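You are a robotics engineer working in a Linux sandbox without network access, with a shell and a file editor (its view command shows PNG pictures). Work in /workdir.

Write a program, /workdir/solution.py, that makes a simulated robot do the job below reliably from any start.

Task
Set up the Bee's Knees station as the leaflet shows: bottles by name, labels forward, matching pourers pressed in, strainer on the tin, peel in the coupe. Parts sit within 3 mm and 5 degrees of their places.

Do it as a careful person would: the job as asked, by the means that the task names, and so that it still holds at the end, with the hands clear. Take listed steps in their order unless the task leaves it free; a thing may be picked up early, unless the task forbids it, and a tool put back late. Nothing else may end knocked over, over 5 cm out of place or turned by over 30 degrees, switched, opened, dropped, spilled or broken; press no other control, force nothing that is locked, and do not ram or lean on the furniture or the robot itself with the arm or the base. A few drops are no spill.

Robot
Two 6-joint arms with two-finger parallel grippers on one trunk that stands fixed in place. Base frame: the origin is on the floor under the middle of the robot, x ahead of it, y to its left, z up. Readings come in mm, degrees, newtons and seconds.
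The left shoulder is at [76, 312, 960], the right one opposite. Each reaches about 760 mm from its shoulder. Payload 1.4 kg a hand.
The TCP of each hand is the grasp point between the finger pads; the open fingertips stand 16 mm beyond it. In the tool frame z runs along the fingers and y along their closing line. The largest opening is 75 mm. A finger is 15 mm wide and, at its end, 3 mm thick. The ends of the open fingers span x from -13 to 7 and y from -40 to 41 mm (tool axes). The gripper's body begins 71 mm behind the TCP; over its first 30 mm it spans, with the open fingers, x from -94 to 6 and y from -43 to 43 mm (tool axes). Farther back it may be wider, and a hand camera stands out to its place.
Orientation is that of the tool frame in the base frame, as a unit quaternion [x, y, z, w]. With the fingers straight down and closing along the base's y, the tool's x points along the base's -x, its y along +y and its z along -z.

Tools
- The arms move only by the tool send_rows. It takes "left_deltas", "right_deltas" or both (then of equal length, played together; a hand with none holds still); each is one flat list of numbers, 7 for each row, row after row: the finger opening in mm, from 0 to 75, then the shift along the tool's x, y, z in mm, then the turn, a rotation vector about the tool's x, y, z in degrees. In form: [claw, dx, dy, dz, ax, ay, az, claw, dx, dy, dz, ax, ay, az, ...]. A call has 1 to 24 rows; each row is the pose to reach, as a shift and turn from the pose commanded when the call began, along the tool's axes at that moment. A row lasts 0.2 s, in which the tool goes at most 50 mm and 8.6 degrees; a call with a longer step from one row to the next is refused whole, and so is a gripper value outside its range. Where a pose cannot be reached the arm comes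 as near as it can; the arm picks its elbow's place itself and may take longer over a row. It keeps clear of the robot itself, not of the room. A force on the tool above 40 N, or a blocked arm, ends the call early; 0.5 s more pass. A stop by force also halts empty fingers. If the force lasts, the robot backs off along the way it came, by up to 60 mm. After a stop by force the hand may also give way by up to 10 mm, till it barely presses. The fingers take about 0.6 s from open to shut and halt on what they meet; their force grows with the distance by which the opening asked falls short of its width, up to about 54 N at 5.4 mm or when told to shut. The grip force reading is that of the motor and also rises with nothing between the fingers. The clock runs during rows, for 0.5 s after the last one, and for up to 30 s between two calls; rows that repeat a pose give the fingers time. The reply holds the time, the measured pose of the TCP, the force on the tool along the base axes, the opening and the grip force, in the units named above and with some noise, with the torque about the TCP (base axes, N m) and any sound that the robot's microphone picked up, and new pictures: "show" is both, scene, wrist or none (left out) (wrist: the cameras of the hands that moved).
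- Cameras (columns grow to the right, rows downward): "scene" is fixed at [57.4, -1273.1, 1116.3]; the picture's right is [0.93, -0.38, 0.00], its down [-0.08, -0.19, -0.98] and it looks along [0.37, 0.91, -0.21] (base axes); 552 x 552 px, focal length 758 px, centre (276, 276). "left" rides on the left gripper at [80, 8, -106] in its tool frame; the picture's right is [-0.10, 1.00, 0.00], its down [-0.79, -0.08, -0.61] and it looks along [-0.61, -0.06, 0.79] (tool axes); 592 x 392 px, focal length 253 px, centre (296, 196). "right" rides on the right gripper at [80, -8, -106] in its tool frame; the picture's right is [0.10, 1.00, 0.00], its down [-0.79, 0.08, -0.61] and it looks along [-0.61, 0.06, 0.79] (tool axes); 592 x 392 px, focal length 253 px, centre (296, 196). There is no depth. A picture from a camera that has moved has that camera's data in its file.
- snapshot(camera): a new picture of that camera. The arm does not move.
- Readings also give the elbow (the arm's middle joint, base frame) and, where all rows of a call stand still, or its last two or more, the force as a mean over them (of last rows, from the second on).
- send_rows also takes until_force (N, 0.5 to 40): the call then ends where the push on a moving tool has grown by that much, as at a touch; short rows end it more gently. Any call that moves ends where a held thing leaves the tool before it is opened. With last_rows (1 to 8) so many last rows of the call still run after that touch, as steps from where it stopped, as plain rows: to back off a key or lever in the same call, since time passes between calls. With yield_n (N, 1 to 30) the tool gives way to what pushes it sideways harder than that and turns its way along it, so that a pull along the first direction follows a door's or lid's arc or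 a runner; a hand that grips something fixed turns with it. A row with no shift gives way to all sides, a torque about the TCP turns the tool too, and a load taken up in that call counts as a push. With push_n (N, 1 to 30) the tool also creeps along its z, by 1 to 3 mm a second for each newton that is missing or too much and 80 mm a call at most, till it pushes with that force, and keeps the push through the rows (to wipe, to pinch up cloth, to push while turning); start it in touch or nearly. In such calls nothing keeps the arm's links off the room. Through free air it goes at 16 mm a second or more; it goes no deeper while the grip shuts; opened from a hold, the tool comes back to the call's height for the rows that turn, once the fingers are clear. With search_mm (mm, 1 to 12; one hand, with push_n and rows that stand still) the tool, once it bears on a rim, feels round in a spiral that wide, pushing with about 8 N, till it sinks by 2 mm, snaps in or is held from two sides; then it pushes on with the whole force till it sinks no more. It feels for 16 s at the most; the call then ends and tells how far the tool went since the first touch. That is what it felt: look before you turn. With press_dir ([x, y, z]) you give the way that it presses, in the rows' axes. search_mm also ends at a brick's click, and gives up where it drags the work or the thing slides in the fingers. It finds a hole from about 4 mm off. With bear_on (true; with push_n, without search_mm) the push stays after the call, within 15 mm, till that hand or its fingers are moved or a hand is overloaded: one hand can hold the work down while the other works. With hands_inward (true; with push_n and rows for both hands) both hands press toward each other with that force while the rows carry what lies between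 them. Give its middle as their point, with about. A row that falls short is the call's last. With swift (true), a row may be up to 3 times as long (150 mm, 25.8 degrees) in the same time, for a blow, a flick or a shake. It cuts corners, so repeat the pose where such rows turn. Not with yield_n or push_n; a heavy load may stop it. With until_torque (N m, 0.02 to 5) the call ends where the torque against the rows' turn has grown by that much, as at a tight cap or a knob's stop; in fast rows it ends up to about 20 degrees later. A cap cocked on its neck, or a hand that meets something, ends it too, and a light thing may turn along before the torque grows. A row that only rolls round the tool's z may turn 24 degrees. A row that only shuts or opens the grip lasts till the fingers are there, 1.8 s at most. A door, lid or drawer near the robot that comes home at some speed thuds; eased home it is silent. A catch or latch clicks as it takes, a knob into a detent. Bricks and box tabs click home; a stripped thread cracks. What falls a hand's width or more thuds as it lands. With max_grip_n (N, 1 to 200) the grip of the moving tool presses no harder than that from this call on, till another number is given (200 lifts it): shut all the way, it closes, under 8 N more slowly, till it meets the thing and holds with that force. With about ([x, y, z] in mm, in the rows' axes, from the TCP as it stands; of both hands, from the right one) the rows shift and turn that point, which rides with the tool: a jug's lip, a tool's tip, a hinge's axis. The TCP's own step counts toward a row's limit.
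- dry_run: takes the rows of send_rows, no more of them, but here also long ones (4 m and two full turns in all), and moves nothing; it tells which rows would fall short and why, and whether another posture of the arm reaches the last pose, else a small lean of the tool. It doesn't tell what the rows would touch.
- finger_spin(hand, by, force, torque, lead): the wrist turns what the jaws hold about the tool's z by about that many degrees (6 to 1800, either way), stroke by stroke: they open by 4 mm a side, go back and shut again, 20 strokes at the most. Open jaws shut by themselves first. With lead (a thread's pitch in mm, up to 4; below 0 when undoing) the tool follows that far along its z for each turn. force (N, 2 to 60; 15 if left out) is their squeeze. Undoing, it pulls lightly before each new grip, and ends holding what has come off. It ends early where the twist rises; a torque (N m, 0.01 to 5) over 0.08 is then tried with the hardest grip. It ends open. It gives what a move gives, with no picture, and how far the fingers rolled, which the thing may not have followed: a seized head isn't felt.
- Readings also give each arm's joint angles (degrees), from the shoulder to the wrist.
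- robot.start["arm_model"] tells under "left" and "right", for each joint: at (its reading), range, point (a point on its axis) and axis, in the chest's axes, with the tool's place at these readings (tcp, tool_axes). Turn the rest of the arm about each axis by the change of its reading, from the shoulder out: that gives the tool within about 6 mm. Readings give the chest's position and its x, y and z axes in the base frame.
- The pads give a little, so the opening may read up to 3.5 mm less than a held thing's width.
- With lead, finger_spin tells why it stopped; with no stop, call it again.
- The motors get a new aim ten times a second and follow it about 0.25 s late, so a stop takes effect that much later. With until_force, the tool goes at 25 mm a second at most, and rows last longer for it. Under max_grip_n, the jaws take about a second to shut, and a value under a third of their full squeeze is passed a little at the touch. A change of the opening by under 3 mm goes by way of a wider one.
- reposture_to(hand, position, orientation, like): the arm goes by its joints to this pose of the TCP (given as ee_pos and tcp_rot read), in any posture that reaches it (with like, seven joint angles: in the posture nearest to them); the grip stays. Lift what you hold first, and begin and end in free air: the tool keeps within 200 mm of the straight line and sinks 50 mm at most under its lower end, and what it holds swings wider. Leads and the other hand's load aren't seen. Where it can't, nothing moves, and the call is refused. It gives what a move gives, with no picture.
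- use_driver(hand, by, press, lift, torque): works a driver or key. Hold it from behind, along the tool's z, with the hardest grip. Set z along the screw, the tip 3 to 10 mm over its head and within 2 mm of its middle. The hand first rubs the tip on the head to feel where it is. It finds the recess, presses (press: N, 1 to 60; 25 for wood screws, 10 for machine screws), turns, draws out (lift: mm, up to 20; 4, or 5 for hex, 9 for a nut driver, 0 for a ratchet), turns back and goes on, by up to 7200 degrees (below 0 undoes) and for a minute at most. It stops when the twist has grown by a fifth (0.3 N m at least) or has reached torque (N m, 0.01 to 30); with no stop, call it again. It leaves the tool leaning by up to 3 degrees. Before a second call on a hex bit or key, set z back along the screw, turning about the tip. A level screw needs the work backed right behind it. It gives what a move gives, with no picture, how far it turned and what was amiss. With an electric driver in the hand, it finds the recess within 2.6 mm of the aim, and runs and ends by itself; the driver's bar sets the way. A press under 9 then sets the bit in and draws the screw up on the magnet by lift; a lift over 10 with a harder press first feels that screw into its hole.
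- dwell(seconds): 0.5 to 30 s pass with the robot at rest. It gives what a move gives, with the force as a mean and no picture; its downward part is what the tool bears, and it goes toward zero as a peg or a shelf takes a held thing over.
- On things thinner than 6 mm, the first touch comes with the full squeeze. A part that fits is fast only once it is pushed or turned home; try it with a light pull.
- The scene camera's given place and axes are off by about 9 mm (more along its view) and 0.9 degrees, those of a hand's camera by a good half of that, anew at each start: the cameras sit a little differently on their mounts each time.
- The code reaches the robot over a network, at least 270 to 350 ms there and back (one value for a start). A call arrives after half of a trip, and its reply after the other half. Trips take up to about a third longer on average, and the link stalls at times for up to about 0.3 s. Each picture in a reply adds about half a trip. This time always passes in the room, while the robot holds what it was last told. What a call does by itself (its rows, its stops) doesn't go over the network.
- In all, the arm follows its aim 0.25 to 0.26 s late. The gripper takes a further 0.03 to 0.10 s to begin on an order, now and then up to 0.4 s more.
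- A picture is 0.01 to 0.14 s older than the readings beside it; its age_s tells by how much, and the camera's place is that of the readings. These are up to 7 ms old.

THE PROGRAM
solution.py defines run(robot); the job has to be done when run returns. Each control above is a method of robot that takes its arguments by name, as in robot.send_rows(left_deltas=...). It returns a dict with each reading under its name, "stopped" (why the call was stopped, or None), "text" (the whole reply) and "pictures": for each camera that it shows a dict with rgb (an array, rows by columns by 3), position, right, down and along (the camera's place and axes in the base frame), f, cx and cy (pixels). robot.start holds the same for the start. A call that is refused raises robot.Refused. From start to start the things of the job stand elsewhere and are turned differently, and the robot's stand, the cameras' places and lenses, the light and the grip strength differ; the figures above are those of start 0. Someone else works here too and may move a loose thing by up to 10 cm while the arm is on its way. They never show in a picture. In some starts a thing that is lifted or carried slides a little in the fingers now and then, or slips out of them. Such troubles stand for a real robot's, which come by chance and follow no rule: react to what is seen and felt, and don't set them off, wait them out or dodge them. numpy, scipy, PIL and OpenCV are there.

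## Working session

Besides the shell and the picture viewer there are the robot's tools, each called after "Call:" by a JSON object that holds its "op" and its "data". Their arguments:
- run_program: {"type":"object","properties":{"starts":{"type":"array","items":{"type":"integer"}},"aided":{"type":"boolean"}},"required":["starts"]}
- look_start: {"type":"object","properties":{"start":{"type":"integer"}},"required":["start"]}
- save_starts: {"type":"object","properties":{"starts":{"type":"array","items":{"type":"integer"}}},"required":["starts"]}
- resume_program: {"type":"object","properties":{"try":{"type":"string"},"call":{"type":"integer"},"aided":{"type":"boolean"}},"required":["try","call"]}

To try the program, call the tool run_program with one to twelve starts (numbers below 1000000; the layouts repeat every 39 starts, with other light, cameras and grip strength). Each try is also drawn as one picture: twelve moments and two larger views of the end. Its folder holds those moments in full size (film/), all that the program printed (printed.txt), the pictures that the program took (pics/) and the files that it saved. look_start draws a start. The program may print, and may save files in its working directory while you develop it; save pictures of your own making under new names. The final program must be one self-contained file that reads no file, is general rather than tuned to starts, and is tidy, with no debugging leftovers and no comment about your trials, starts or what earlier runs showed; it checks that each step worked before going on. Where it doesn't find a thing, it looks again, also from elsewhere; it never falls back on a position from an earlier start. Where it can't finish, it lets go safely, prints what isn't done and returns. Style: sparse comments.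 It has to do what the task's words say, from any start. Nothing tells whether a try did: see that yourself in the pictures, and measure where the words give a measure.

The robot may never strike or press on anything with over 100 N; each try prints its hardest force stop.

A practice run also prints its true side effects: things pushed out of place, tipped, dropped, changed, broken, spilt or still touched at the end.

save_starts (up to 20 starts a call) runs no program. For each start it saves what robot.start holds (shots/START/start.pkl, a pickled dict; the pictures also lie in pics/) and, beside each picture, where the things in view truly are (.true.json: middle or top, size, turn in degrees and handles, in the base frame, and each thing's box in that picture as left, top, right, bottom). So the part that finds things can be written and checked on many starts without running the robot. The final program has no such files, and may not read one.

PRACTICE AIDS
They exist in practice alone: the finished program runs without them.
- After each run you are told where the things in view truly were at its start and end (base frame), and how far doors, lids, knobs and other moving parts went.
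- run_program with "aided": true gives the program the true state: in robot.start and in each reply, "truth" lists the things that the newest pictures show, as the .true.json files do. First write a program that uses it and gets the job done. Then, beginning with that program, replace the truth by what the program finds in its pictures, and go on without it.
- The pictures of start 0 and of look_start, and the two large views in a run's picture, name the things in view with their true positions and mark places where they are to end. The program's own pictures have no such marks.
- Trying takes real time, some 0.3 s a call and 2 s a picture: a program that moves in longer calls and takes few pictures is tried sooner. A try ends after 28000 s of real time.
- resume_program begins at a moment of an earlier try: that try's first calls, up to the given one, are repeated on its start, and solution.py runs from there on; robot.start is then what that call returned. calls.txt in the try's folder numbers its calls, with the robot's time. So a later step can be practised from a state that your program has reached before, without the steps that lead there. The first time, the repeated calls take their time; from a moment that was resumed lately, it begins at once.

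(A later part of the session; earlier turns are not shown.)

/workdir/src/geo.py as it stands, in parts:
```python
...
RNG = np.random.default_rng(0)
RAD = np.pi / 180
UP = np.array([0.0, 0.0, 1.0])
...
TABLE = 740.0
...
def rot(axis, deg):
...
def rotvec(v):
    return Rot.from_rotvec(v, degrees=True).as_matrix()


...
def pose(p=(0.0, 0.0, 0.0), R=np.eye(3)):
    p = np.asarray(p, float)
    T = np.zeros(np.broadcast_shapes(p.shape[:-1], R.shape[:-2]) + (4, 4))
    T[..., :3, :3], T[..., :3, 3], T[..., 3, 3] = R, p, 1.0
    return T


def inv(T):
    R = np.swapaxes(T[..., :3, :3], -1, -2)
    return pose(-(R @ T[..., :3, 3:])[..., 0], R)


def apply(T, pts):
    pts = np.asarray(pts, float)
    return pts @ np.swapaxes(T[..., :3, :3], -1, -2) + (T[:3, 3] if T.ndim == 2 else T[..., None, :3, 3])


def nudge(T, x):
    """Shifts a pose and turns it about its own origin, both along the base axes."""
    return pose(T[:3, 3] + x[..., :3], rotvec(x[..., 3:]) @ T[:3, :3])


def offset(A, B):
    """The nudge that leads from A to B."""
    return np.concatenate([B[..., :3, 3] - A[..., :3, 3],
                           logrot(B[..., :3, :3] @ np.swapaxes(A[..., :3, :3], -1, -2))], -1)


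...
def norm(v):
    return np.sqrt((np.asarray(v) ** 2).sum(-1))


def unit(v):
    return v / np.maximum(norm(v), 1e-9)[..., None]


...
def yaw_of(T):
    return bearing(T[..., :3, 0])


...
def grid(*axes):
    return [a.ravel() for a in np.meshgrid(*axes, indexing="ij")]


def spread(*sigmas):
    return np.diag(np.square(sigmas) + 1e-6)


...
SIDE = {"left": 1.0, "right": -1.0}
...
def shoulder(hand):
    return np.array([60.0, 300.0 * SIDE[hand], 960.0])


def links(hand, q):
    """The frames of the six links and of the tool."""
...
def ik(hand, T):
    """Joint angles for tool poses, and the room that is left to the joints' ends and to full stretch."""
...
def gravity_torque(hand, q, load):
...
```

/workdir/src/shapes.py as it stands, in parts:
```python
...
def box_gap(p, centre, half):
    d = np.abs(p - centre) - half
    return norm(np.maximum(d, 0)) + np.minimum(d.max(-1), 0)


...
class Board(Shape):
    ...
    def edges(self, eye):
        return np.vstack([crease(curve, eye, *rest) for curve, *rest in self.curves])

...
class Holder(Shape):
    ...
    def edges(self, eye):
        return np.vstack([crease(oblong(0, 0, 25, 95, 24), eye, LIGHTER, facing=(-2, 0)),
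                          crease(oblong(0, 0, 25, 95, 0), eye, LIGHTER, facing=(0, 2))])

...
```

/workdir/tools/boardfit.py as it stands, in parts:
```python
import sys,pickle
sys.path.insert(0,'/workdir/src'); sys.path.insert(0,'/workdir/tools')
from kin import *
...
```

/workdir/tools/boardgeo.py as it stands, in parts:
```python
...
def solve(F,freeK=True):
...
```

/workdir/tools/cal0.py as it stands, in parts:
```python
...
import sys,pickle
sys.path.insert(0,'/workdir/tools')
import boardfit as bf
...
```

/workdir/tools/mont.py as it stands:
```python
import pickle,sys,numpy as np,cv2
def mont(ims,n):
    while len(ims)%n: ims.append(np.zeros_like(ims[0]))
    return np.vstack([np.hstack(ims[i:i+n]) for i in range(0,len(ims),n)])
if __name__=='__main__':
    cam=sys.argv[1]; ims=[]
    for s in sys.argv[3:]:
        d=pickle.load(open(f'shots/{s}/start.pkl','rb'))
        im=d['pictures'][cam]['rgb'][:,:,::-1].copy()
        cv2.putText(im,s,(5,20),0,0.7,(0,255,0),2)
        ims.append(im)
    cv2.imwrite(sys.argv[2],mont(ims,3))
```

View /workdir/v/a.png

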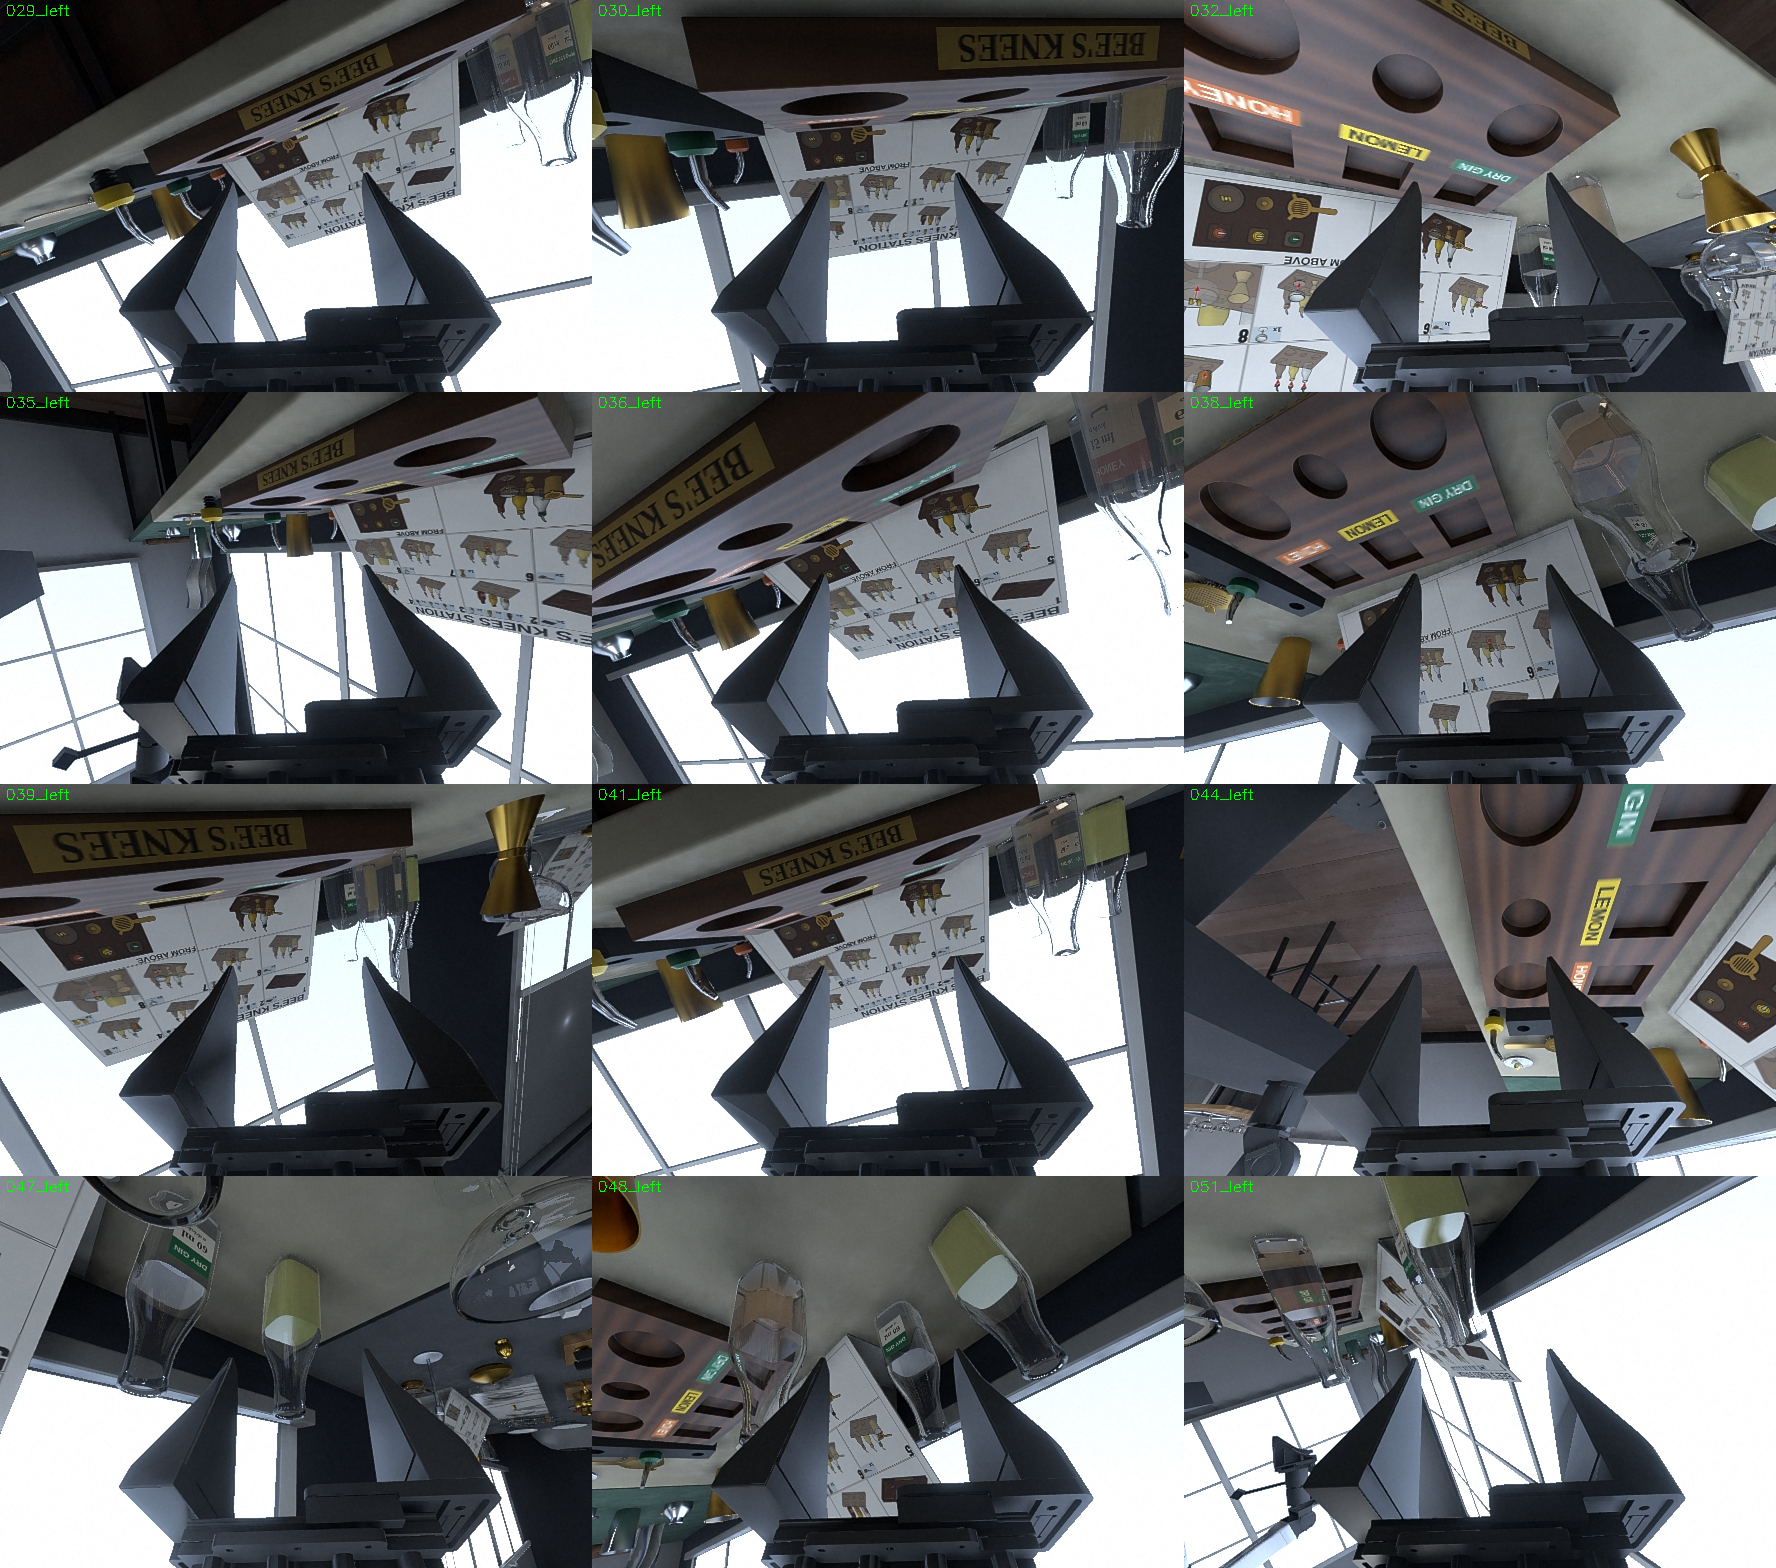

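```bash
cd /workdir; python - <<'E'
import pickle,numpy as np
L=pickle.load(open('runs/006_start5/log.pkl','rb'))
r=L[20][1]
for k,v in r.items():
    if k not in('pictures','truth','text'): print(k,v)
print({k:v for k,v in r['pictures']['left'].items() if k!='rgb'})
import glob
for s in range(0,40,3):
    d=pickle.load(open(f'shots/{s}/start.pkl','rb'));print(s,d['left_ee_pos'],d['right_ee_pos'],d['pictures']['left']['f'],d['pictures']['right']['f'],d['pictures']['right']['rgb'].shape)
E
cat runs/007_start0/o.txt | cut -c1-130 | sed -n '1,60p'; cat tools/survey.py
```

```text
stopped None
clock 65.7
left_ee_pos [416.7, -176.1, 825.6]
left_tcp_rot [-0.089, 0.846, 0.048, 0.524]
left_wrist_force [-1.9, 8.5, 0.1]
left_mean force [-3.32, 9.8, 1.08]
left_moment [-0.03, 0.01, -0.02]
left_grip_width 75.0
left_grip_force 0.0
left_joint angles [65.3, 71.5, 0.0, 40.9, 42.7, 150.5, 62.5]
left_elbow [173.0, 54.1, 1044.1]
right_ee_pos [251.8, -430.2, 1018.0]
right_tcp_rot [0.173, 0.976, -0.02, 0.127]
right_wrist_force [0.8, 0.3, -0.6]
right_mean force [0.58, 0.49, -0.4]
right_moment [0.01, -0.01, -0.01]
right_grip_width 75.0
right_grip_force 0.2
right_joint angles [-34.4, -12.0, 0.0, 105.9, 71.8, 86.1, -13.9]
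right_elbow [31.2, -279.9, 1218.0]
left joints allow a turn about the tool's z of [20.0, -50.0]
chest position [-0.0, 0.1, 959.9]
chest axes [[1.0, 0.0, 0.0], [0.0, 1.0, 0.0], [0.0, 0.0, 1.0]]
target station board
{'position': array([ 286.4, -194.9,  801.7]), 'right': array([-0.1574,  0.9847,  0.0747]), 'down': array([-0.1795, -0.1029,  0.9784]), 'along': array([0.9711, 0.1406, 0.1929]), 'f': 252.7, 'cx': 296.0, 'cy': 196.0, 'age_s': 0.111}
0 [248.3, 476.0, 1020.1] [314.4, -112.8, 960.1] 252.7 252.7 (392, 592, 3)
3 [300.4, 147.1, 962.1] [307.2, -298.7, 961.2] 252.7 252.7 (392, 592, 3)
6 [283.5, 177.1, 1021.7] [322.0, -88.2, 959.7] 252.7 252.7 (392, 592, 3)
9 [318.1, 104.1, 960.6] [311.6, -113.7, 982.3] 252.7 252.7 (392, 592, 3)
12 [312.5, 117.9, 960.7] [314.9, -108.0, 960.0] 252.7 252.7 (392, 592, 3)
15 [371.9, 198.2, 960.9] [281.3, -440.1, 959.9] 252.7 252.7 (392, 592, 3)
18 [201.4, 521.1, 990.5] [302.5, -393.2, 956.8] 252.7 252.7 (392, 592, 3)
21 [265.0, 454.9, 958.7] [300.5, -145.6, 996.5] 252.7 252.7 (392, 592, 3)
24 [263.0, 459.7, 984.7] [261.4, -467.3, 981.8] 252.7 252.7 (392, 592, 3)
27 [350.2, 182.9, 961.1] [302.9, -140.6, 960.5] 252.7 252.7 (392, 592, 3)
30 [310.2, 120.7, 960.6] [261.7, -468.0, 958.9] 252.7 252.7 (392, 592, 3)
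33 [303.6, 140.7, 1005.4] [306.5, -298.5, 1004.9] 252.7 252.7 (392, 592, 3)
36 [286.4, 170.1, 993.2] [284.7, -422.5, 958.5] 252.7 252.7 (392, 592, 3)
39 [248.6, 477.3, 959.8] [315.6, -109.8, 986.4] 252.7 252.7 (392, 592, 3)
rep 1.5 cmd [0. 0. 0.] at [-3.1 -6.9  2.6 -0.2 -0.1 -1.2] F [2.2, -1.5, 1.8] 
dwell 4.3 cmd [0. 0. 0.] at [-0.5 -1.4  1.9 -0.  -0.  -0.5] F [-2.0, 1.4, -0.4] 
dwell 7.1 cmd [0. 0. 0.] at [-0.5 -1.4  1.9 -0.  -0.  -0.5] F [-2.8, 1.2, -1.3] 
go 8.2 cmd [1. 0. 0.] at [ 0.2 -1.3  1.7 -0.2 -0.  -0.3] F [-3.4, 0.7, 0.0] 
go 9.2 cmd [2. 0. 0.] at [ 1.9 -1.3  1.4 -0.2 -0.  -0.3] F [-3.5, 1.2, -1.1] 
go 10.3 cmd [3. 0. 0.] at [ 3.2 -0.9  1.2 -0.3 -0.1 -0.2] F [-8.4, 3.0, -2.3] 
go 11.4 cmd [4. 0. 0.] at [ 3.3 -0.6  1.6 -0.3 -0.1 -0.2] F [-3.7, 1.3, -2.1] 
go 12.4 cmd [6. 0. 0.] at [ 6.2  0.1  2.2 -0.3 -0.1 -0.1] F [-3.9, 1.6, -1.7] 
go 13.5 cmd [5. 0. 0.] at [ 5.7 -0.7  2.4 -0.3 -0.1 -0.1] F [2.6, -1.5, 1.5] 
go 14.6 cmd [4. 0. 0.] at [ 4.2  0.1 -1.1 -0.1  0.2 -0. ] F [0.7, -0.5, -1.6] 
go 15.6 cmd [3. 0. 0.] at [ 3.6  0.5 -3.  -0.1  0.5 -0. ] F [2.6, -1.1, 0.1] 
go 16.6 cmd [2. 0. 0.] at [ 2.3  0.1 -3.  -0.   0.6  0. ] F [3.1, -1.1, 0.7] 
go 17.6 cmd [1. 0. 0.] at [ 2.3  0.1 -3.2 -0.   0.6  0. ] F [3.0, -0.8, 0.3] 
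go 18.7 cmd [0. 0. 0.] at [ 0.1  0.2 -4.6  0.   0.7 -0.1] F [3.9, -0.9, 0.4] 
go 19.7 cmd [0. 1. 0.] at [-0.1  1.1 -3.8  0.   0.7 -0.1] F [2.9, -0.8, -0.2] 
go 20.8 cmd [0. 2. 0.] at [-0.6  1.6 -3.8  0.   0.7  0. ] F [-3.0, 0.6, -1.1] 
go 21.8 cmd [0. 3. 0.] at [-0.8  2.6 -3.5 -0.1  0.6 -0. ] F [2.7, -0.8, 0.0] 
go 22.8 cmd [0. 4. 0.] at [-0.8  3.1 -2.9 -0.   0.6  0.1] F [2.4, -0.8, 0.9] 
go 23.9 cmd [0. 6. 0.] at [-0.7  4.9 -3.3  0.   0.6  0.3] F [8.9, -3.2, 0.7] 
go 24.9 cmd [0. 5. 0.] at [-0.9  4.9 -3.3  0.   0.6  0.3] F [2.7, -0.6, -0.1] 
go 26.0 cmd [0. 4. 0.] at [-0.8  4.4 -3.6 -0.   0.6  0.1] F [0.3, -1.4, 0.3] 
go 27.1 cmd [0. 3. 0.] at [-1.1  3.8 -3.3 -0.   0.6  0.1] F [0.7, -1.1, 0.6] 
go 28.1 cmd [0. 2. 0.] at [-1.3  3.1 -3.2 -0.   0.6  0. ] F [2.3, -0.5, 0.3] 
go 29.2 cmd [0. 1. 0.] at [-1.   2.4 -2.5 -0.   0.5  0.1] F [-1.3, 1.2, -1.2] 
go 30.2 cmd [0. 0. 0.] at [-1.2  2.1 -2.5 -0.   0.4  0. ] F [3.5, 0.4, 0.8] 
go 31.3 cmd [0. 0. 1.] at [ 0.8  1.7  1.8 -0.2 -0.  -0. ] F [-0.5, 0.5, -1.1] 
go 32.3 cmd [0. 0. 2.] at [ 0.6  1.9  2.  -0.2  0.1 -0. ] F [-2.9, 1.4, -1.7] 
go 33.4 cmd [0. 0. 3.] at [ 0.3  1.8  1.9 -0.2  0.1 -0. ] F [-2.0, 0.9, -1.0] 
go 34.5 cmd [0. 0. 4.] at [-0.6  0.5  3.1 -0.1  0.2 -0. ] F [-9.9, 4.5, -2.6] 
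go 35.6 cmd [0. 0. 6.] at [-0.3  1.4  4.8 -0.1  0.2 -0. ] F [-9.8, 3.0, -2.5] 
go 36.7 cmd [0. 0. 5.] at [ 0.1  0.3  6.4 -0.3 -0.  -0.1] F [-0.8, 0.5, -0.1] 
go 37.7 cmd [0. 0. 4.] at [ 0.   0.6  5.  -0.3 -0.  -0.1] F [1.5, -0.6, 1.2] 
go 38.7 cmd [0. 0. 3.] at [ 0.   0.3  4.7 -0.3  0.1 -0.1] F [-0.2, -0.5, 0.9] 
go 39.8 cmd [0. 0. 2.] at [ 0.1  0.3  4.1 -0.3 -0.  -0.1] F [0.7, -0.4, 0.2] 
go 40.9 cmd [0. 0. 1.] at [ 0.1  0.   3.6 -0.3 -0.  -0.1] F [1.5, -0.3, 1.0] 
go 42.0 cmd [0. 0. 0.] at [-0.2  0.1  2.3 -0.3  0.1 -0.1] F [1.3, -0.6, 0.7] 
go 44.5 cmd [   0.    0. -150.] at [   2.6   -0.2 -145.6   -0.3   -0.1    0.1] F [0.9, 0.2, 0.4] 
dwell 47.3 cmd [   0.    0. -150.] at [   2.5   -0.2 -145.6   -0.3   -0.1    0.1] F [1.8, 0.3, 0.5] 
dwell 50.2 cmd [   0.    0. -150.] at [   2.4   -0.1 -145.7   -0.3   -0.1    0.1] F [0.4, -0.7, -0.2] 
go 51.2 cmd [   0.    0. -162.] at [   2.3   -0.3 -157.6   -0.3   -0.1    0.1] F [-1.6, 0.3, 1.3] 
go 52.2 cmd [   0.    0. -166.] at [   1.8   -0.3 -161.4   -0.3   -0.1    0.1] F [-0.1, 0.0, 1.9] 
go 53.3 cmd [   0.    0. -170.] at [   2.2   -0.7 -165.9   -0.3   -0.1    0.1] F [-0.6, -0.4, 0.9] 
go 54.3 cmd [   0.    0. -174.] at [   1.7   -0.8 -169.5   -0.3   -0.1    0.1] F [0.6, -0.1, 0.3] 
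go 55.4 cmd [   0.    0. -178.] at [   2.3   -0.8 -171.7   -0.4   -0.2    0. ] F [-1.2, 0.6, 2.3] 
go 56.4 cmd [   0.    0. -182.] at [   2.3   -0.8 -171.9   -0.4   -0.2    0. ] F [-2.3, -0.2, 2.6] 
go 57.5 cmd [   0.    0. -186.] at [   2.4   -0.5 -172.5   -0.4   -0.2    0. ] F [-3.3, 1.6, 5.4] 
go 58.5 cmd [   0.    0. -190.] at [   2.6   -0.3 -172.5   -0.3   -0.2    0.1] F [-5.5, 1.0, 6.9] 
go 59.5 cmd [   0.    0. -194.] at [   2.3   -0.7 -173.    -0.3   -0.2    0.1] F [-5.6, 1.3, 9.0] 
go 60.6 cmd [   0.    0. -198.] at [   2.7   -0.1 -172.9   -0.4   -0.3    0. ] F [-6.2, 1.7, 11.0] 
dwell 63.6 cmd [   0.    0. -198.] at [   2.4   -0.7 -173.    -0.3   -0.4    0.1] F [-5.3, 0.8, 9.5] 
go 65.0 cmd [   0.    0. -160.] at [  -2.7    0.7 -167.2    0.     0.8   -0.1] F [2.4, -1.0, -1.6] 
go 67.7 cmd [   0.    0. -160.] at [   1.    -0.8 -172.3   -0.3   -0.2    0.1] F [-2.5, 1.5, 6.0] 
{'left_mean force': [-0.12, 0.09, -0.14], 'right_mean force': [-1.28, 0.55, 3.65], "right joints allow a turn about the tool's z o
go 68.7 cmd [   0.    0. -160.] at [   1.    -0.8 -172.2   -0.3   -0.2    0.1] F [-4.0, 0.5, 6.9] 
go 69.8 cmd [   0.    0. -140.] at [   0.5   -1.2 -170.8   -0.3   -0.2   -0. ] F [-0.4, 0.0, -1.4] 
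import json,pickle,glob,numpy as np
names={}
for s in range(40):
    th={}
    for c in ['scene','left','right']:
        for t in json.load(open(f'shots/{s}/pics/000_{c}.true.json'))['things']:
            th[t['name']]=t
    d=pickle.load(open(f'shots/{s}/start.pkl','rb'))
    print(s,'scene',d['pictures']['scene']['position'],d['pictures']['scene']['f'],d['pictures']['scene']['rgb'].shape,d['pictures']['left']['f'],d['pictures']['left']['rgb'].shape,d['left_ee_pos'],d['right_ee_pos'],d['chest position'])
    for n,t in th.items(): names.setdefault(n,[]).append((s,t))
for n,l in names.items():
    print(n,len(l))
    if len(l)>0:
        print('  ',' | '.join(f"{s}:{int(t['centre'][0])},{int(t['centre'][1])},{int(t['centre'][2])} y{int(t['yaw'])}" for s,t in l))
        print('   sizes',set(tuple(t['size']) for s,t in l), 'tilts',set(t['tilt'] for s,t in l))
```

```bash
cd /workdir; cat > src/vision.py <<'E'
from shapes import *
# ---------------------------------------------------------------- fitting shapes to pictures


def lever(d):
    """Carries a nudge over to a point that lies d away."""
    L = np.eye(6)
    L[:3, 3:] = np.cross(np.eye(3), d).T * RAD
    return L


def sample(image, uv):
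    uv = np.clip(uv, -9999, 9999).astype(np.float32)
    return cv2.remap(image, uv[..., 0], uv[..., 1], cv2.INTER_LINEAR, borderMode=cv2.BORDER_REPLICATE)


class Thing:
    def __init__(self, name, shape, T=None):
        self.name, self.shape, self.pose = name, shape, T

    def middle(self):
        return apply(self.pose, self.shape.middle)

    def gap(self, points, within):
        """Distance of points from the thing; exact only where it is less than within."""
        p = apply(inv(self.pose), points)
        gap = box_gap(p, self.shape.middle, self.shape.half)
        near = gap < within
        if near.any():
            gap[near] = np.maximum(gap[near], self.shape.gap(p[near]))
        return gap

    def hides(self, points, eye):
        back = inv(self.pose)
        p = apply(back, points)
        ray = apply(back, eye) - p
        length = norm(ray)
        ray = ray / length[:, None] + 1e-9
        ends = (np.array(self.shape.bounds)[:, None] - p) / ray
        first, last = np.maximum(ends.min(0).max(1), 3.0), np.minimum(ends.max(0).min(1), length)
        hit = last > first
        if hit.any():
            t = np.linspace(first[hit], last[hit], 24)
            gap = self.shape.gap(p[hit] + t[..., None] * ray[hit])
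            hit[hit] = (gap < np.minimum(t[1] - t[0], 2.0) / 2).any(0)
        return hit


class View:
    """A picture, the camera's pose and its covariance, and the parts of the robot that block the sight."""

    def __init__(self, picture, T, cov, own, spheres):
        self.rgb, self.pose, self.cov, self.spheres = picture["rgb"], T, cov, spheres
        self.f, self.centre = picture["f"], np.array([picture["cx"], picture["cy"]]) - 0.5
        self.open = np.zeros(self.rgb.shape[:2], np.uint8)
        self.open[3:-3, 3:-3] = 1
        for corners in own:
            cv2.fillConvexPoly(self.open, cv2.convexHull(np.int32(self.pixels(corners) + 0.5)), 0)
        self.open = cv2.erode(self.open, np.ones((5, 5), np.uint8))
        self.image = cv2.GaussianBlur(self.rgb.astype(np.float32), (0, 0), 0.6)

    def pixels(self, local):
        return local[..., :2] / np.maximum(local[..., 2:], 1e-3) * self.f + self.centre

    def project(self, points):
        return self.pixels(apply(inv(self.pose), points))

    def shows(self, points, things=()):
        seen = sample(self.open, self.project(points)[None])[0] > 0
        eye = self.pose[:3, 3]
        ray, centres = points - eye, self.spheres[:, :3] - eye
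        along = unit(ray) @ centres.T
        t = np.clip(along, 0, norm(ray)[:, None])
        seen &= ((centres ** 2).sum(1) - 2 * t * along + t * t > (self.spheres[:, 3] + 2.5) ** 2).all(1)
        for thing in things:
            if seen.any():
                seen[seen] = ~thing.hides(points[seen], eye)
        return seen

    def colours(self, points):
        uv = self.project(points)
        return sample(self.image, uv) if uv.ndim == 3 else sample(self.image, uv[None])[0]


class Trace:
    """How much a picture looks like an edge, at half-pixel steps across each edge point of a shape."""

    def __init__(self, view, shape, T, cov, things, reach=None):
        self.view = view
        rows = shape.edges(apply(inv(T), view.pose[:3, 3]))
        rows = rows[view.shows(apply(T, rows[:, :3]), things)]
        P, m, contrast = apply(T, rows[:, :3]), rows[:, 3:6] @ T[:3, :3].T, rows[:, 6:9]
        self.rows, self.weight = rows, rows[:, 9]
        if not len(rows):
            return
        local, n = apply(inv(view.pose), P), (m @ view.pose[:3, :3])[:, :2]
        self.J = np.c_[m, np.cross(P - T[:3, 3], m) * RAD] * (view.f / local[:, 2] / norm(n))[:, None]
        L = lever(T[:3, 3] - view.pose[:3, 3])
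        self.cov = L @ view.cov @ L.T
        sigma = np.sqrt(((self.J @ (cov + self.cov)) * self.J).sum(1))
        self.reach = reach or int(min(2.5 * np.percentile(sigma, 90) + 5, 60))
        self.steps = np.arange(-self.reach, self.reach + 0.1, 0.5)
        self.uv, self.n = view.pixels(local), unit(n)
        wide = np.arange(-self.reach - 0.5, self.reach + 0.6, 0.5)
        at, side = self.uv[:, None] + wide[:, None] * self.n[:, None], self.n[:, None, ::-1] * (1.4, -1.4)
        before, middle, after = (sample(view.image, at + k * side) for k in (-1, 0, 1))
        colour = (before + middle + after) / 3
        change, skew = colour[:, 2:] - colour[:, :-2], norm(after - before)[:, 1:-1] / 4.8
        signed = np.maximum((change * unit(contrast)[:, None]).sum(2), 0)
        self.strength = np.where(contrast.any(1)[:, None], signed, norm(change)) / 1.73
        floor = 2.0 + 0.02 * colour[:, 1:-1].mean(2)
        self.edge = self.strength ** 2 / (self.strength ** 2 + floor ** 2 + 6 * skew ** 2)

    def agreement(self, nudges, blur):
        """Evidence for each nudge of the shape, over what the clutter round it gives."""
        near = ndimage.gaussian_filter1d(ndimage.maximum_filter1d(self.edge, 2 * int(blur) + 1), 1.5 * blur)
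        near = near - 0.7 * ndimage.uniform_filter1d(near, 2 * int(5 * blur + 6) + 1)
        near[:, [0, -1]] = 0
        index = np.clip(2 * (nudges @ self.J.T + self.reach) + 0.5, 0, len(self.steps) - 1).astype(int)
        return near[np.arange(len(near)), index] @ self.weight

    def match(self, x, sigma):
        """The edges nearest to the nudged shape, and how far each is trusted."""
        a, b, c = self.strength[:, :-2], self.strength[:, 1:-1], self.strength[:, 2:]
        at = self.steps[1:-1] + np.clip(0.25 * (a - c) / np.minimum(a - 2 * b + c, -1e-6), -0.25, 0.25)
        trust = ((b >= a) & (b > c)) * self.edge[:, 1:-1] / (1 + ((at - (self.J @ x)[:, None]) / sigma) ** 2 / 3) ** 2
        best = np.arange(len(at)), (trust * np.sqrt(b)).argmax(1)
        return at[best], trust[best] * self.weight


class Fit:
    """The pose of a shape that suits some views best, near a guess with a covariance."""

    def __init__(self, shape, guess, cov, views, things=(), rounds=3):
        self.pose, self.cov, self.seen, self.quality, self.evidence = guess, cov, 0.0, 0.0, 0.0
        root = np.linalg.cholesky(cov)
        for scale in (1.0, 0.3, 0.0)[:rounds]:
            traces = [Trace(view, shape, self.pose, cov * scale ** 2, things) for view in views]
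            self.traces = [t for t in traces if len(t.weight) > 5]
            if not self.traces:
                self.seen = self.quality = self.evidence = 0.0
                return
            mean = offset(self.pose, guess)
            x = self.search(mean, root, scale) if scale else np.zeros(6)
            self.pose = nudge(self.pose, self.polish(x, mean, np.linalg.inv(cov)))

    def search(self, mean, root, scale):
        J = np.vstack([t.J for t in self.traces]) @ root
        power, axes = np.linalg.eigh(J.T @ J / len(J))
        pixels, basis = np.sqrt(np.maximum(power, 1e-9)), root @ axes
        gain = min(1.0, 150 / sum(t.weight.sum() for t in self.traces))
        slack = [np.sqrt(((t.J @ t.cov) * t.J).sum(1).mean()) for t in self.traces]
        centre, best = np.linalg.solve(basis, mean), np.zeros((1, 6))
        blur, width = 0.6, np.full(6, scale)
        while np.prod(np.maximum(1.5 * scale * pixels / blur, 1)) > 1200:
            blur *= 1.2
        while True:
            z = best[RNG.integers(len(best), size=1200)] + RNG.normal(size=(1200, 6)) * width
            z = np.vstack([best, z])
            score = sum(t.agreement(z @ basis.T, max(blur, 0.7 * s)) for t, s in zip(self.traces, slack))
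            best = z[np.argsort(0.5 * ((z - centre) ** 2).sum(1) - gain * score)[:20]]
            if blur < 0.55:
                return basis @ best[0]
            width, blur = np.minimum(width * 0.8, blur / pixels), max(blur * 0.65, 0.5)

    def polish(self, x, mean, prior):
        own = np.zeros((len(self.traces), 6))
        for sigma in (1.3, 1.0, 0.8, 0.6, 0.5, 0.5):
            parts, found = [], 0.0
            for t, e in zip(self.traces, own):
                at, trust = t.match(x + e, sigma)
                found += trust.sum()
                trust = trust / sigma ** 2 / max(1.0, trust.sum() / 60)
                H = t.J.T @ (trust[:, None] * t.J)
                fade = np.linalg.inv(np.eye(6) + H @ t.cov)
                parts.append((fade @ H, fade @ t.J.T @ (trust * at)))
            self.cov = np.linalg.inv(prior + sum(H for H, _ in parts))
            x = self.cov @ (prior @ mean + sum(b for _, b in parts))
            own = [t.cov @ (b - H @ x) for t, (H, b) in zip(self.traces, parts)]
        self.cov = (self.cov + self.cov.T) / 2
        self.seen = sum(t.weight.sum() for t in self.traces)
        self.quality = found / self.seen
        self.evidence = sum(t.agreement(x + e, 0.6) for t, e in zip(self.traces, own))
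        return x
E
cat > src/body.py <<'E'
from vision import *
# ---------------------------------------------------------------- the robot's own body

FINGER = np.array([(x, r + 0.04 * max(-z, 0), z, r) for z, r, xs in (
    (14.5, 1.5, (3.5, -1, -5.5)), (9, 2, (3.5, -3, -10)), (1, 2.5, (3, -7, -17)), (-9, 3.5, (2, -11, -24)),
    (-21, 5.5, (1, -16, -33)), (-35, 8.5, (-2, -22, -43)), (-53, 13, (-6, -28, -50, -75))) for x in xs])
PALM = np.array([(x, y, -85, 23) for x in (-15, -44, -73) for y in (-25, 25)]
                + [(x, y, -68, 13) for x in (-6, -82) for y in (-58, -30, 0, 30, 58)]
                + [(-44, 0, z, 32) for z in (-115, -145, -175)]
                + [(x, 0, -115, 14) for x in (5, 30, 55)] + [(96, y, -122, 25) for y in (-10, 10)], float)
LIMBS = ((4, np.array([(x, 0, 0, 38) for x in (-25, 25)], float)),
         (3, np.array([(0, 0, 0, 42), (35, 0, -35, 36), (50, 0, -74, 42)], float)),
         (2, np.array([(x, 0, min(x, 60), 45) for x in (0, 50, 100, 150, 200)], float)),
         (1, np.array([(0, 0, z, 50) for z in (80, 140, 200)], float)))
FINGER_HULL = np.array([(5, 0, 17), (5, 2.5, 17), (-7, 0, 16), (-7, 2.5, 16), (5, 25.5, -45), (6, 25, -66), (6.5, 3, -62),
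                        (-20, 0, 1), (-90, 2, -53), (-90, 25, -53)], float)
PALM_HULL = np.stack(grid((-94, 7), (-76, 76), (-58, -101)), 1)
TIPS, HAND = 2 * 12, 2 * len(FINGER) + len(PALM)


def hand_spheres(width):
    """Centres and radii in the tool frame, the finger ends first."""
    finger = FINGER + (0, width / 2, 0, 0)
    return np.vstack([np.stack([finger, finger * (1, -1, 1, 1)], 1).reshape(-1, 4), PALM])


def arm_spheres(hand, q, tool, width):
    frames = links(hand, q)
    parts = [(tool, hand_spheres(width))] + [(frames[k], s) for k, s in LIMBS]
    return np.concatenate([apply(T, s[:, :3]) for T, s in parts], -2), np.concatenate([s[:, 3] for _, s in parts])


def camera_pose(picture):
    U, _, V = np.linalg.svd(np.c_[picture["right"], picture["down"], picture["along"]])
    return pose(picture["position"], U @ V)


class Calibration:
    """A Kalman filter over the errors of both arms and the board's place, fed with sightings of the board.

    An arm's errors are the camera's mount, the joints' zeros, their flex and play, and the pose of its base."""
    MEAN = np.r_[[0] * 6, 0, 0.3, 0, 1.2, 0, 0, 0, 0.05, 0.08, 0.5, 0.6, 0, 0.4, 0.115, 6, 0, -1.5, 0, -1.1, 0]
    SIGMA = np.r_[3.5, 3.5, 4.5, [0.4] * 3, 0.6, 0.6, 0.8, 1.2, 1.6, 2, 0.001, 0.04, 0.1, 0.25, 0.5, 0.001,
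                  0.5, 0.04, 6, 3, 4, 0.25, 0.3, 0.1]
    SCATTER = np.array([0.05, 0.03, 0.03, 0.06, 0.06, 0.06])
    BOARD = np.array([50.0, 50.0, 10.0])

    def __init__(self):
        n = len(self.MEAN)
        self.part = {"left": slice(0, n), "right": slice(n, 2 * n)}
        self.x = np.r_[self.MEAN, self.MEAN, 0, 0, 0]
        self.forget()

    def forget(self):
        self.P = spread(*self.SIGMA, *self.SIGMA, *self.BOARD)

    def move_board(self, T):
        self.x[-3:] = *T[:2, 3], yaw_of(T)
        self.P[-3:, -3:] += spread(*self.BOARD)

    def board(self, x=None):
        x = self.x if x is None else x
        return pose(x[..., -3:] * (1, 1, 0) + UP * TABLE, rot("z", x[..., -1]))

    def tool(self, hand, q, play=0.0, load=0.0, x=None):
        x = (self.x if x is None else x)[..., self.part[hand]]
        torque = gravity_torque(hand, q, load)
        q = q + x[..., 6:12] + x[..., 12:18] * torque
        q[..., 3] += x[..., 18] * np.tanh(torque[..., 3] / 0.05)
        q[..., 0] -= x[..., 19] * play
        base = pose(shoulder(hand))
        return nudge(base, x[..., 20:]) @ inv(base) @ links(hand, q)[-1]

    def mount(self, hand, x=None):
        x = (self.x if x is None else x)[..., self.part[hand]]
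        return pose(x[..., :3], rotvec(x[..., 3:6]))

    def camera(self, shot):
        """The camera's pose, how the seen board depends on the errors, and the covariances of both."""
        hand, q, play, load, mount = shot
        n = len(self.x)
        x = self.x + 0.01 * np.eye(n + 1, n, -1)
        C = self.tool(hand, q, play, load, x) @ mount @ self.mount(hand, x)
        H = offset(self.board(), C[0] @ inv(C[1:]) @ self.board(x[1:])).T * 100
        loose = self.SCATTER * (1 + 5 * load)
        loose[3] += (0.1 + abs(self.x[self.part[hand]][18])) * np.exp(-(gravity_torque(hand, q, load)[3] / 0.15) ** 2)
        joints = H[:, self.part[hand]][:, 6:12] * loose
        return C[0], H, H @ self.P @ H.T + joints @ joints.T + spread(0.15, 0.15, 0.15, 0.03, 0.03, 0.03)

    def learn(self, H, S, seen, cov):
        gain = self.P @ H.T @ np.linalg.inv(S)
        self.x = self.x + gain @ offset(self.board(), seen)
        self.P = self.P - gain @ (S - cov) @ gain.T
        self.P = (self.P + self.P.T) / 2
E
cat > tools/dbg.py <<'E'
import sys,pickle,time
sys.path.insert(0,'/workdir/src');sys.path.insert(0,'/workdir/tools')
from body import *
from mont import mont
np.set_printoptions(suppress=True,linewidth=200,precision=2)
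def meas(r,h): return pose(r[h+'_ee_pos'],Rot.from_quat(r[h+'_tcp_rot']).as_matrix())
def draw(view,items,k=1,box=None,size=None,gam=.75,flip=True,things=(),mask=False,text=None):
    "items: (shape,T)"
    if box=='auto':
        s,T=items[0];uv=view.project(apply(T,np.stack(grid(*zip(*s.bounds)),1)));c=(uv.min(0)+uv.max(0))/2;h=min((uv.max(0)-uv.min(0)).max()/2+3,260)
        box=(c[0]-h,c[1]-h);k=size/2/h;W=H=size
    else: box=(0,0);W,H=int(592*k),int(392*k)
    M=np.array([[k,0,-k*box[0]],[0,k,-k*box[1]]],float)
    if flip: M=-M+[[0,0,W-1],[0,0,H-1]]
    src=(255*(view.rgb[:,:,::-1]/255.)**gam).astype(np.uint8)
    if mask: src[...,2][view.open==0]|=64
    im=cv2.warpAffine(src,M,(W,H),flags=cv2.INTER_CUBIC)
    for s,T in items:
        t=Trace(view,s,T,np.zeros((6,6)),[o for o in things if o.shape is not s],4)
        if not len(t.weight): continue
        at,tr=t.match(np.zeros(6),.5)
        for u,w in zip(t.uv,tr/t.weight):
            p=np.int32(np.round(M@np.r_[u,1]))
            cv2.rectangle(im,tuple(p),tuple(p+(k>1.6)),(0,255,0) if w>.3 else (0,0,255),-1)
    if text: cv2.putText(im,text,(3,12),0,.4,(255,0,255),1)
    return im
def own_hulls(mount,w):
    f=FINGER_HULL+(0,w/2,0)
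    return [apply(inv(mount),h) for h in (f,f*(1,-1,1),PALM_HULL)]
NOS=np.zeros((0,4))
E
cat > /tmp/t1.py <<'E'
import sys;sys.path.insert(0,'/workdir/tools')
from dbg import *
B=Board();ims=[]
for run in ['005_start0','005_start4','005_start8','005_start25','006_start5','006_start36']:
    L=pickle.load(open(f'runs/{run}/log.pkl','rb'))
    t=[t for t in L[0][1]['truth'] if t['name']=='station board'][0]
    cal=Calibration();cal.x[-3:]=t['centre'][:2]+[t['yaw']];cal.BOARD=np.array([.3,.3,.3]);cal.forget()
    for ps in range(2):
        cal.forget();prev={h:ik(h,meas(L[0][1],h))[0] for h in SIDE};o=[];t0=time.time();V=[]
        for i,((h,Tc),r) in enumerate(L[1:]):
            q=ik(h,meas(r,h))[0];play=np.sign(q[0]-prev[h][0]);prev[h]=q
            if h not in r['pictures']: continue
            p=r['pictures'][h];M=inv(meas(r,h))@camera_pose(p)
            C,H,S=cal.camera((h,q,play,0,M))
            v=View(p,C,np.zeros((6,6)),own_hulls(M@cal.mount(h),r[h+'_grip_width']),NOS)
            f=Fit(B,cal.board(),S,[v]);d=offset(cal.board(),f.pose);m=np.sqrt(d@np.linalg.solve(S,d))
            if f.seen>40 and f.quality>.3 and m<6:
                cal.learn(H,S,f.pose,f.cov);v.pose=cal.board()@inv(f.pose)@C;S=f.cov
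            Lv=lever(C[:3,3]-cal.board()[:3,3]);v.cov=Lv@S@Lv.T;v.target=r.get('target');v.hand=h;v.w=r[h+'_grip_width'];v.M=M;V.append(v)
            if f.seen>10:o.append('%s%d/%.2f/%.1f'%(h[0],f.seen,f.quality,m))
    print(run,round(time.time()-t0,1),' '.join(o))
    for h in SIDE:
        print(cal.x[cal.part[h]].round(1).tolist(),np.sqrt(np.diag(cal.P))[cal.part[h]][:6])
        v=[v for v in V if v.hand==h][0]
        if run<'006':
            v2=View(dict(rgb=v.rgb,f=252.7,cx=296,cy=196),v.pose,v.cov,own_hulls(v.M@cal.mount(h),v.w),NOS);ims.append(draw(v2,[],mask=True,flip=False)[120:])
    for v in V: del v.image
    pickle.dump((V,L[0][1]['truth']),open(f'v/views_{run}.pkl','wb'))
cv2.imwrite('v/a.png',mont(ims,2))
E
python /tmp/t1.py
```

```text
005_start0 1.1 l196/0.75/0.2 l168/0.75/0.6 l185/0.80/0.7 l220/0.82/1.0 l233/0.78/0.9 l196/0.84/0.9 l181/0.79/0.8 l200/0.76/1.0 l178/0.82/1.0 l155/0.79/1.1 l184/0.78/0.6 l189/0.81/0.6 l193/0.75/0.6 l174/0.85/0.2 l197/0.77/0.9 l179/0.77/0.7 l146/0.75/2.1 l170/0.78/1.8 l173/0.77/1.9 l199/0.78/0.5 l172/0.77/0.6 l197/0.74/0.6 r178/0.75/0.1 r182/0.77/0.6 r180/0.80/0.5 r190/0.78/0.6 r193/0.68/0.7 r199/0.66/0.9 r185/0.75/1.9 r200/0.65/0.9 r156/0.81/0.5 r156/0.83/0.7 r217/0.79/0.8 r196/0.74/0.6 r197/0.78/1.2 r224/0.72/0.6 r204/0.65/0.6 r197/0.77/0.5 r198/0.62/1.4 r171/0.75/0.6 r152/0.84/0.9 r181/0.75/1.4 r181/0.80/0.5 r200/0.69/0.8
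[0.2, -1.2, 1.0, -0.3, -0.2, -0.1, -1.0, 0.5, -0.4, 0.7, 3.4, -2.0, 0.0, 0.1, 0.1, 0.3, 1.5, 0.0, 0.3, 0.1, 4.1, -5.1, -1.9, -0.2, -1.1, -0.0] [0.89 0.87 0.78 0.06 0.24 0.3 ]
[-4.2, -2.6, -1.1, 0.2, -0.0, 0.0, -0.0, 0.5, -0.7, 0.3, 0.3, 3.1, 0.0, 0.0, 0.1, 0.3, 1.3, 0.0, 0.1, 0.1, -0.4, 2.3, -2.0, -0.0, -1.1, -0.0] [0.87 0.66 0.66 0.04 0.23 0.3 ]
005_start4 1.0 l201/0.68/0.1 l191/0.68/0.4 l201/0.61/0.5 l166/0.71/1.0 l136/0.62/0.8 l181/0.65/1.1 l159/0.63/0.8 l173/0.75/1.0 l215/0.71/0.3 l235/0.72/0.7 l185/0.65/0.6 l206/0.71/0.9 l203/0.57/1.1 l176/0.67/0.7 l165/0.73/1.2 l174/0.67/0.6 l122/0.60/0.6 l178/0.62/0.5 l188/0.67/1.0 l173/0.67/0.6 l195/0.69/1.0 l200/0.72/0.7 r194/0.67/0.2 r194/0.68/1.0 r169/0.74/0.9 r173/0.74/1.1 r91/0.58/1.1 r203/0.71/1.3 r159/0.71/0.5 r152/0.60/1.2 r229/0.75/1.1 r216/0.67/0.8 r183/0.68/2.1 r189/0.70/1.2 r190/0.80/1.0 r158/0.70/1.1 r194/0.72/0.6 r144/0.62/1.6 r167/0.71/0.6 r106/0.56/1.3 r75/0.45/1.0 r166/0.69/0.8 r190/0.69/1.1 r199/0.67/0.8
[-0.3, -4.1, -4.6, -0.1, 0.2, 0.2, 0.1, 0.3, 0.1, 3.9, -0.9, -1.3, -0.0, 0.0, 0.1, 0.3, 1.5, 0.0, 0.9, 0.1, 21.2, 3.6, -3.3, -0.4, -1.0, 0.0] [0.91 0.69 0.67 0.06 0.24 0.3 ]
[-1.4, -2.9, 9.2, 0.4, -0.3, -0.1, 0.2, 0.9, -0.3, 1.2, -0.1, -2.3, -0.0, 0.0, 0.0, 0.4, 1.4, 0.0, 0.3, 0.1, 4.9, -2.0, -0.5, 0.1, -1.1, 0.0] [0.83 0.62 0.58 0.05 0.23 0.3 ]
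005_start8 1.1 l176/0.74/0.2 l160/0.74/0.4 l222/0.73/0.6 l145/0.73/0.6 l186/0.72/0.7 l149/0.62/0.5 l194/0.75/0.6 l179/0.77/0.8 l209/0.79/0.4 l133/0.84/1.5 l204/0.72/0.5 l157/0.68/0.5 l197/0.74/1.2 l188/0.75/1.1 l160/0.79/0.7 l145/0.63/0.8 l177/0.73/0.5 l177/0.79/0.6 l197/0.76/0.8 l162/0.81/0.4 l143/0.71/1.7 l208/0.77/0.7 r238/0.81/0.0 r161/0.65/0.7 r167/0.73/0.8 r189/0.74/0.7 r190/0.73/1.0 r137/0.77/0.7 r144/0.63/1.9 r134/0.82/2.4 r208/0.79/0.6 r108/0.69/0.9 r143/0.58/1.6 r185/0.77/1.3 r211/0.79/0.6 r205/0.74/2.3 r171/0.82/0.5 r128/0.77/1.4 r166/0.81/1.0 r194/0.78/1.2 r195/0.79/1.4 r146/0.70/1.0 r169/0.72/1.9 r154/0.77/1.2
[4.5, -0.5, -1.6, 0.1, -0.3, -0.3, 0.1, 0.2, 0.5, 0.2, -0.5, -0.9, -0.0, 0.0, 0.1, 0.4, 1.4, 0.0, 0.1, 0.1, 5.2, 1.2, -0.4, 0.0, -1.1, 0.0] [0.87 0.7  0.64 0.06 0.24 0.3 ]
[-2.0, -2.1, -2.2, -0.2, 0.2, 0.2, 0.2, -0.2, 0.2, 2.1, -1.1, 0.7, -0.0, 0.0, 0.0, 0.4, 1.2, 0.0, 0.2, 0.1, 10.2, 2.7, -3.0, -0.3, -0.7, 0.0] [0.86 0.5  0.48 0.04 0.24 0.3 ]
005_start25 1.1 l146/0.73/0.1 l202/0.69/0.7 l182/0.66/0.8 l167/0.71/0.9 l162/0.83/0.8 l101/0.66/1.5 l130/0.70/0.8 l199/0.66/0.9 l188/0.69/0.8 l191/0.66/0.9 l196/0.65/0.4 l187/0.71/0.3 l167/0.69/0.7 l228/0.67/0.2 l189/0.66/0.7 l199/0.64/1.7 l169/0.69/0.8 l188/0.71/1.3 l202/0.70/0.5 l176/0.76/0.5 l190/0.76/1.1 l193/0.67/1.7 r166/0.72/0.2 r195/0.73/0.4 r160/0.82/0.7 r176/0.76/1.2 r191/0.75/0.9 r190/0.66/0.6 r194/0.68/0.5 r190/0.67/1.2 r182/0.73/0.2 r195/0.74/0.8 r173/0.74/0.4 r175/0.73/1.2 r179/0.69/0.8 r138/0.62/0.9 r170/0.72/0.9 r170/0.70/1.3 r186/0.76/2.0 r183/0.63/0.8 r154/0.69/1.9 r193/0.71/0.9 r198/0.65/1.2 r135/0.70/1.3
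[-4.8, 4.5, -0.2, 0.6, -0.1, 0.0, -0.0, -0.2, 0.1, 2.2, 1.0, 1.1, 0.0, 0.0, 0.1, 0.3, 1.2, 0.0, 0.3, 0.1, 12.2, -1.3, -3.9, -0.2, -0.8, -0.0] [0.84 0.71 0.61 0.05 0.23 0.3 ]
[1.3, 0.5, -5.0, 0.4, 0.1, 0.0, 0.6, -0.2, -0.1, 2.8, -1.4, 0.9, 0.0, 0.0, 0.0, 0.4, 1.7, -0.0, 0.7, 0.1, 13.3, 1.5, -4.0, -0.1, -0.8, 0.0] [0.87 0.62 0.51 0.05 0.23 0.3 ]
006_start5 1.0 l120/0.61/0.3 l214/0.53/1.7 l208/0.51/3.3 l163/0.73/1.6 l207/0.56/3.5 l193/0.57/1.7 l159/0.69/2.5 l179/0.53/1.7 l215/0.56/0.6 l143/0.69/1.5 l177/0.55/1.2 l194/0.44/1.4 l113/0.20/0.7 l141/0.55/0.6 l16/0.56/1.5 l195/0.35/1.8 l162/0.54/1.5 l21/0.82/1.3 l95/0.78/1.0 l24/0.81/0.8 l177/0.76/1.3 l68/0.74/3.6 l223/0.65/1.7 r142/0.69/0.2 r191/0.64/0.5 r169/0.53/1.1 r143/0.74/0.4 r194/0.60/1.0 r197/0.48/1.6 r121/0.69/1.1 r192/0.55/0.4 r183/0.50/0.9 r101/0.70/1.0 r148/0.75/1.1 r233/0.59/1.4 r193/0.59/1.1 r92/0.78/2.0 r211/0.56/0.7 r185/0.60/0.5
[0.2, -4.8, -4.9, -0.0, -0.2, -0.1, 0.2, 0.9, -0.1, -0.5, -0.6, -0.9, -0.0, 0.0, 0.0, 0.3, 0.8, 0.0, 0.1, 0.1, -1.6, -0.2, -1.0, 0.0, -1.5, 0.0] [0.88 0.47 0.28 0.05 0.23 0.3 ]
[6.2, 2.9, 3.1, 0.4, -0.3, -0.6, 0.0, 0.9, 0.1, -1.0, 0.1, 3.0, -0.0, 0.0, 0.1, 0.4, 1.0, -0.0, 0.1, 0.1, -1.4, 2.3, 2.7, -0.1, -1.2, 0.0] [0.82 0.42 0.28 0.05 0.24 0.3 ]
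006_start36 1.0 l165/0.69/0.1 l220/0.44/0.9 l209/0.46/1.7 l160/0.59/1.2 l177/0.41/2.4 l217/0.45/1.2 l122/0.59/4.6 l202/0.17/3.4 l213/0.12/2.5 l164/0.56/2.4 l147/0.49/2.5 l127/0.49/2.2 l12/0.47/1.3 r123/0.75/0.1 r193/0.56/0.5 r188/0.58/1.1 r158/0.75/1.1 r191/0.57/1.0 r117/0.52/1.1 r152/0.74/0.9 r175/0.59/1.1 r176/0.57/1.3 r113/0.02/1.2 r195/0.56/0.9 r195/0.60/0.4 r99/0.55/2.0 r193/0.65/1.5 r195/0.62/0.4 r180/0.69/1.3 r17/0.47/0.8 r31/0.64/0.3 r71/0.63/0.7 r183/0.47/1.5 r42/0.37/1.6 r71/0.45/1.5 r101/0.51/1.9
[-5.4, -2.6, 0.9, -0.3, -0.7, -0.3, 0.5, 1.2, -0.4, 1.3, -1.4, -0.3, -0.0, -0.0, -0.0, 0.2, 1.5, 0.0, 0.4, 0.1, 4.2, 3.9, 3.8, 0.5, -0.4, 0.0] [0.9  0.52 0.39 0.07 0.24 0.3 ]
[-3.3, -5.5, 2.0, -0.3, -0.0, 0.0, -0.5, -0.7, 0.5, 3.5, 1.8, 2.4, -0.0, 0.0, 0.1, 0.3, 1.0, -0.0, 0.2, 0.0, 16.2, 0.0, -1.7, -0.0, -0.3, -0.0] [0.88 0.62 0.28 0.06 0.24 0.3 ]
```

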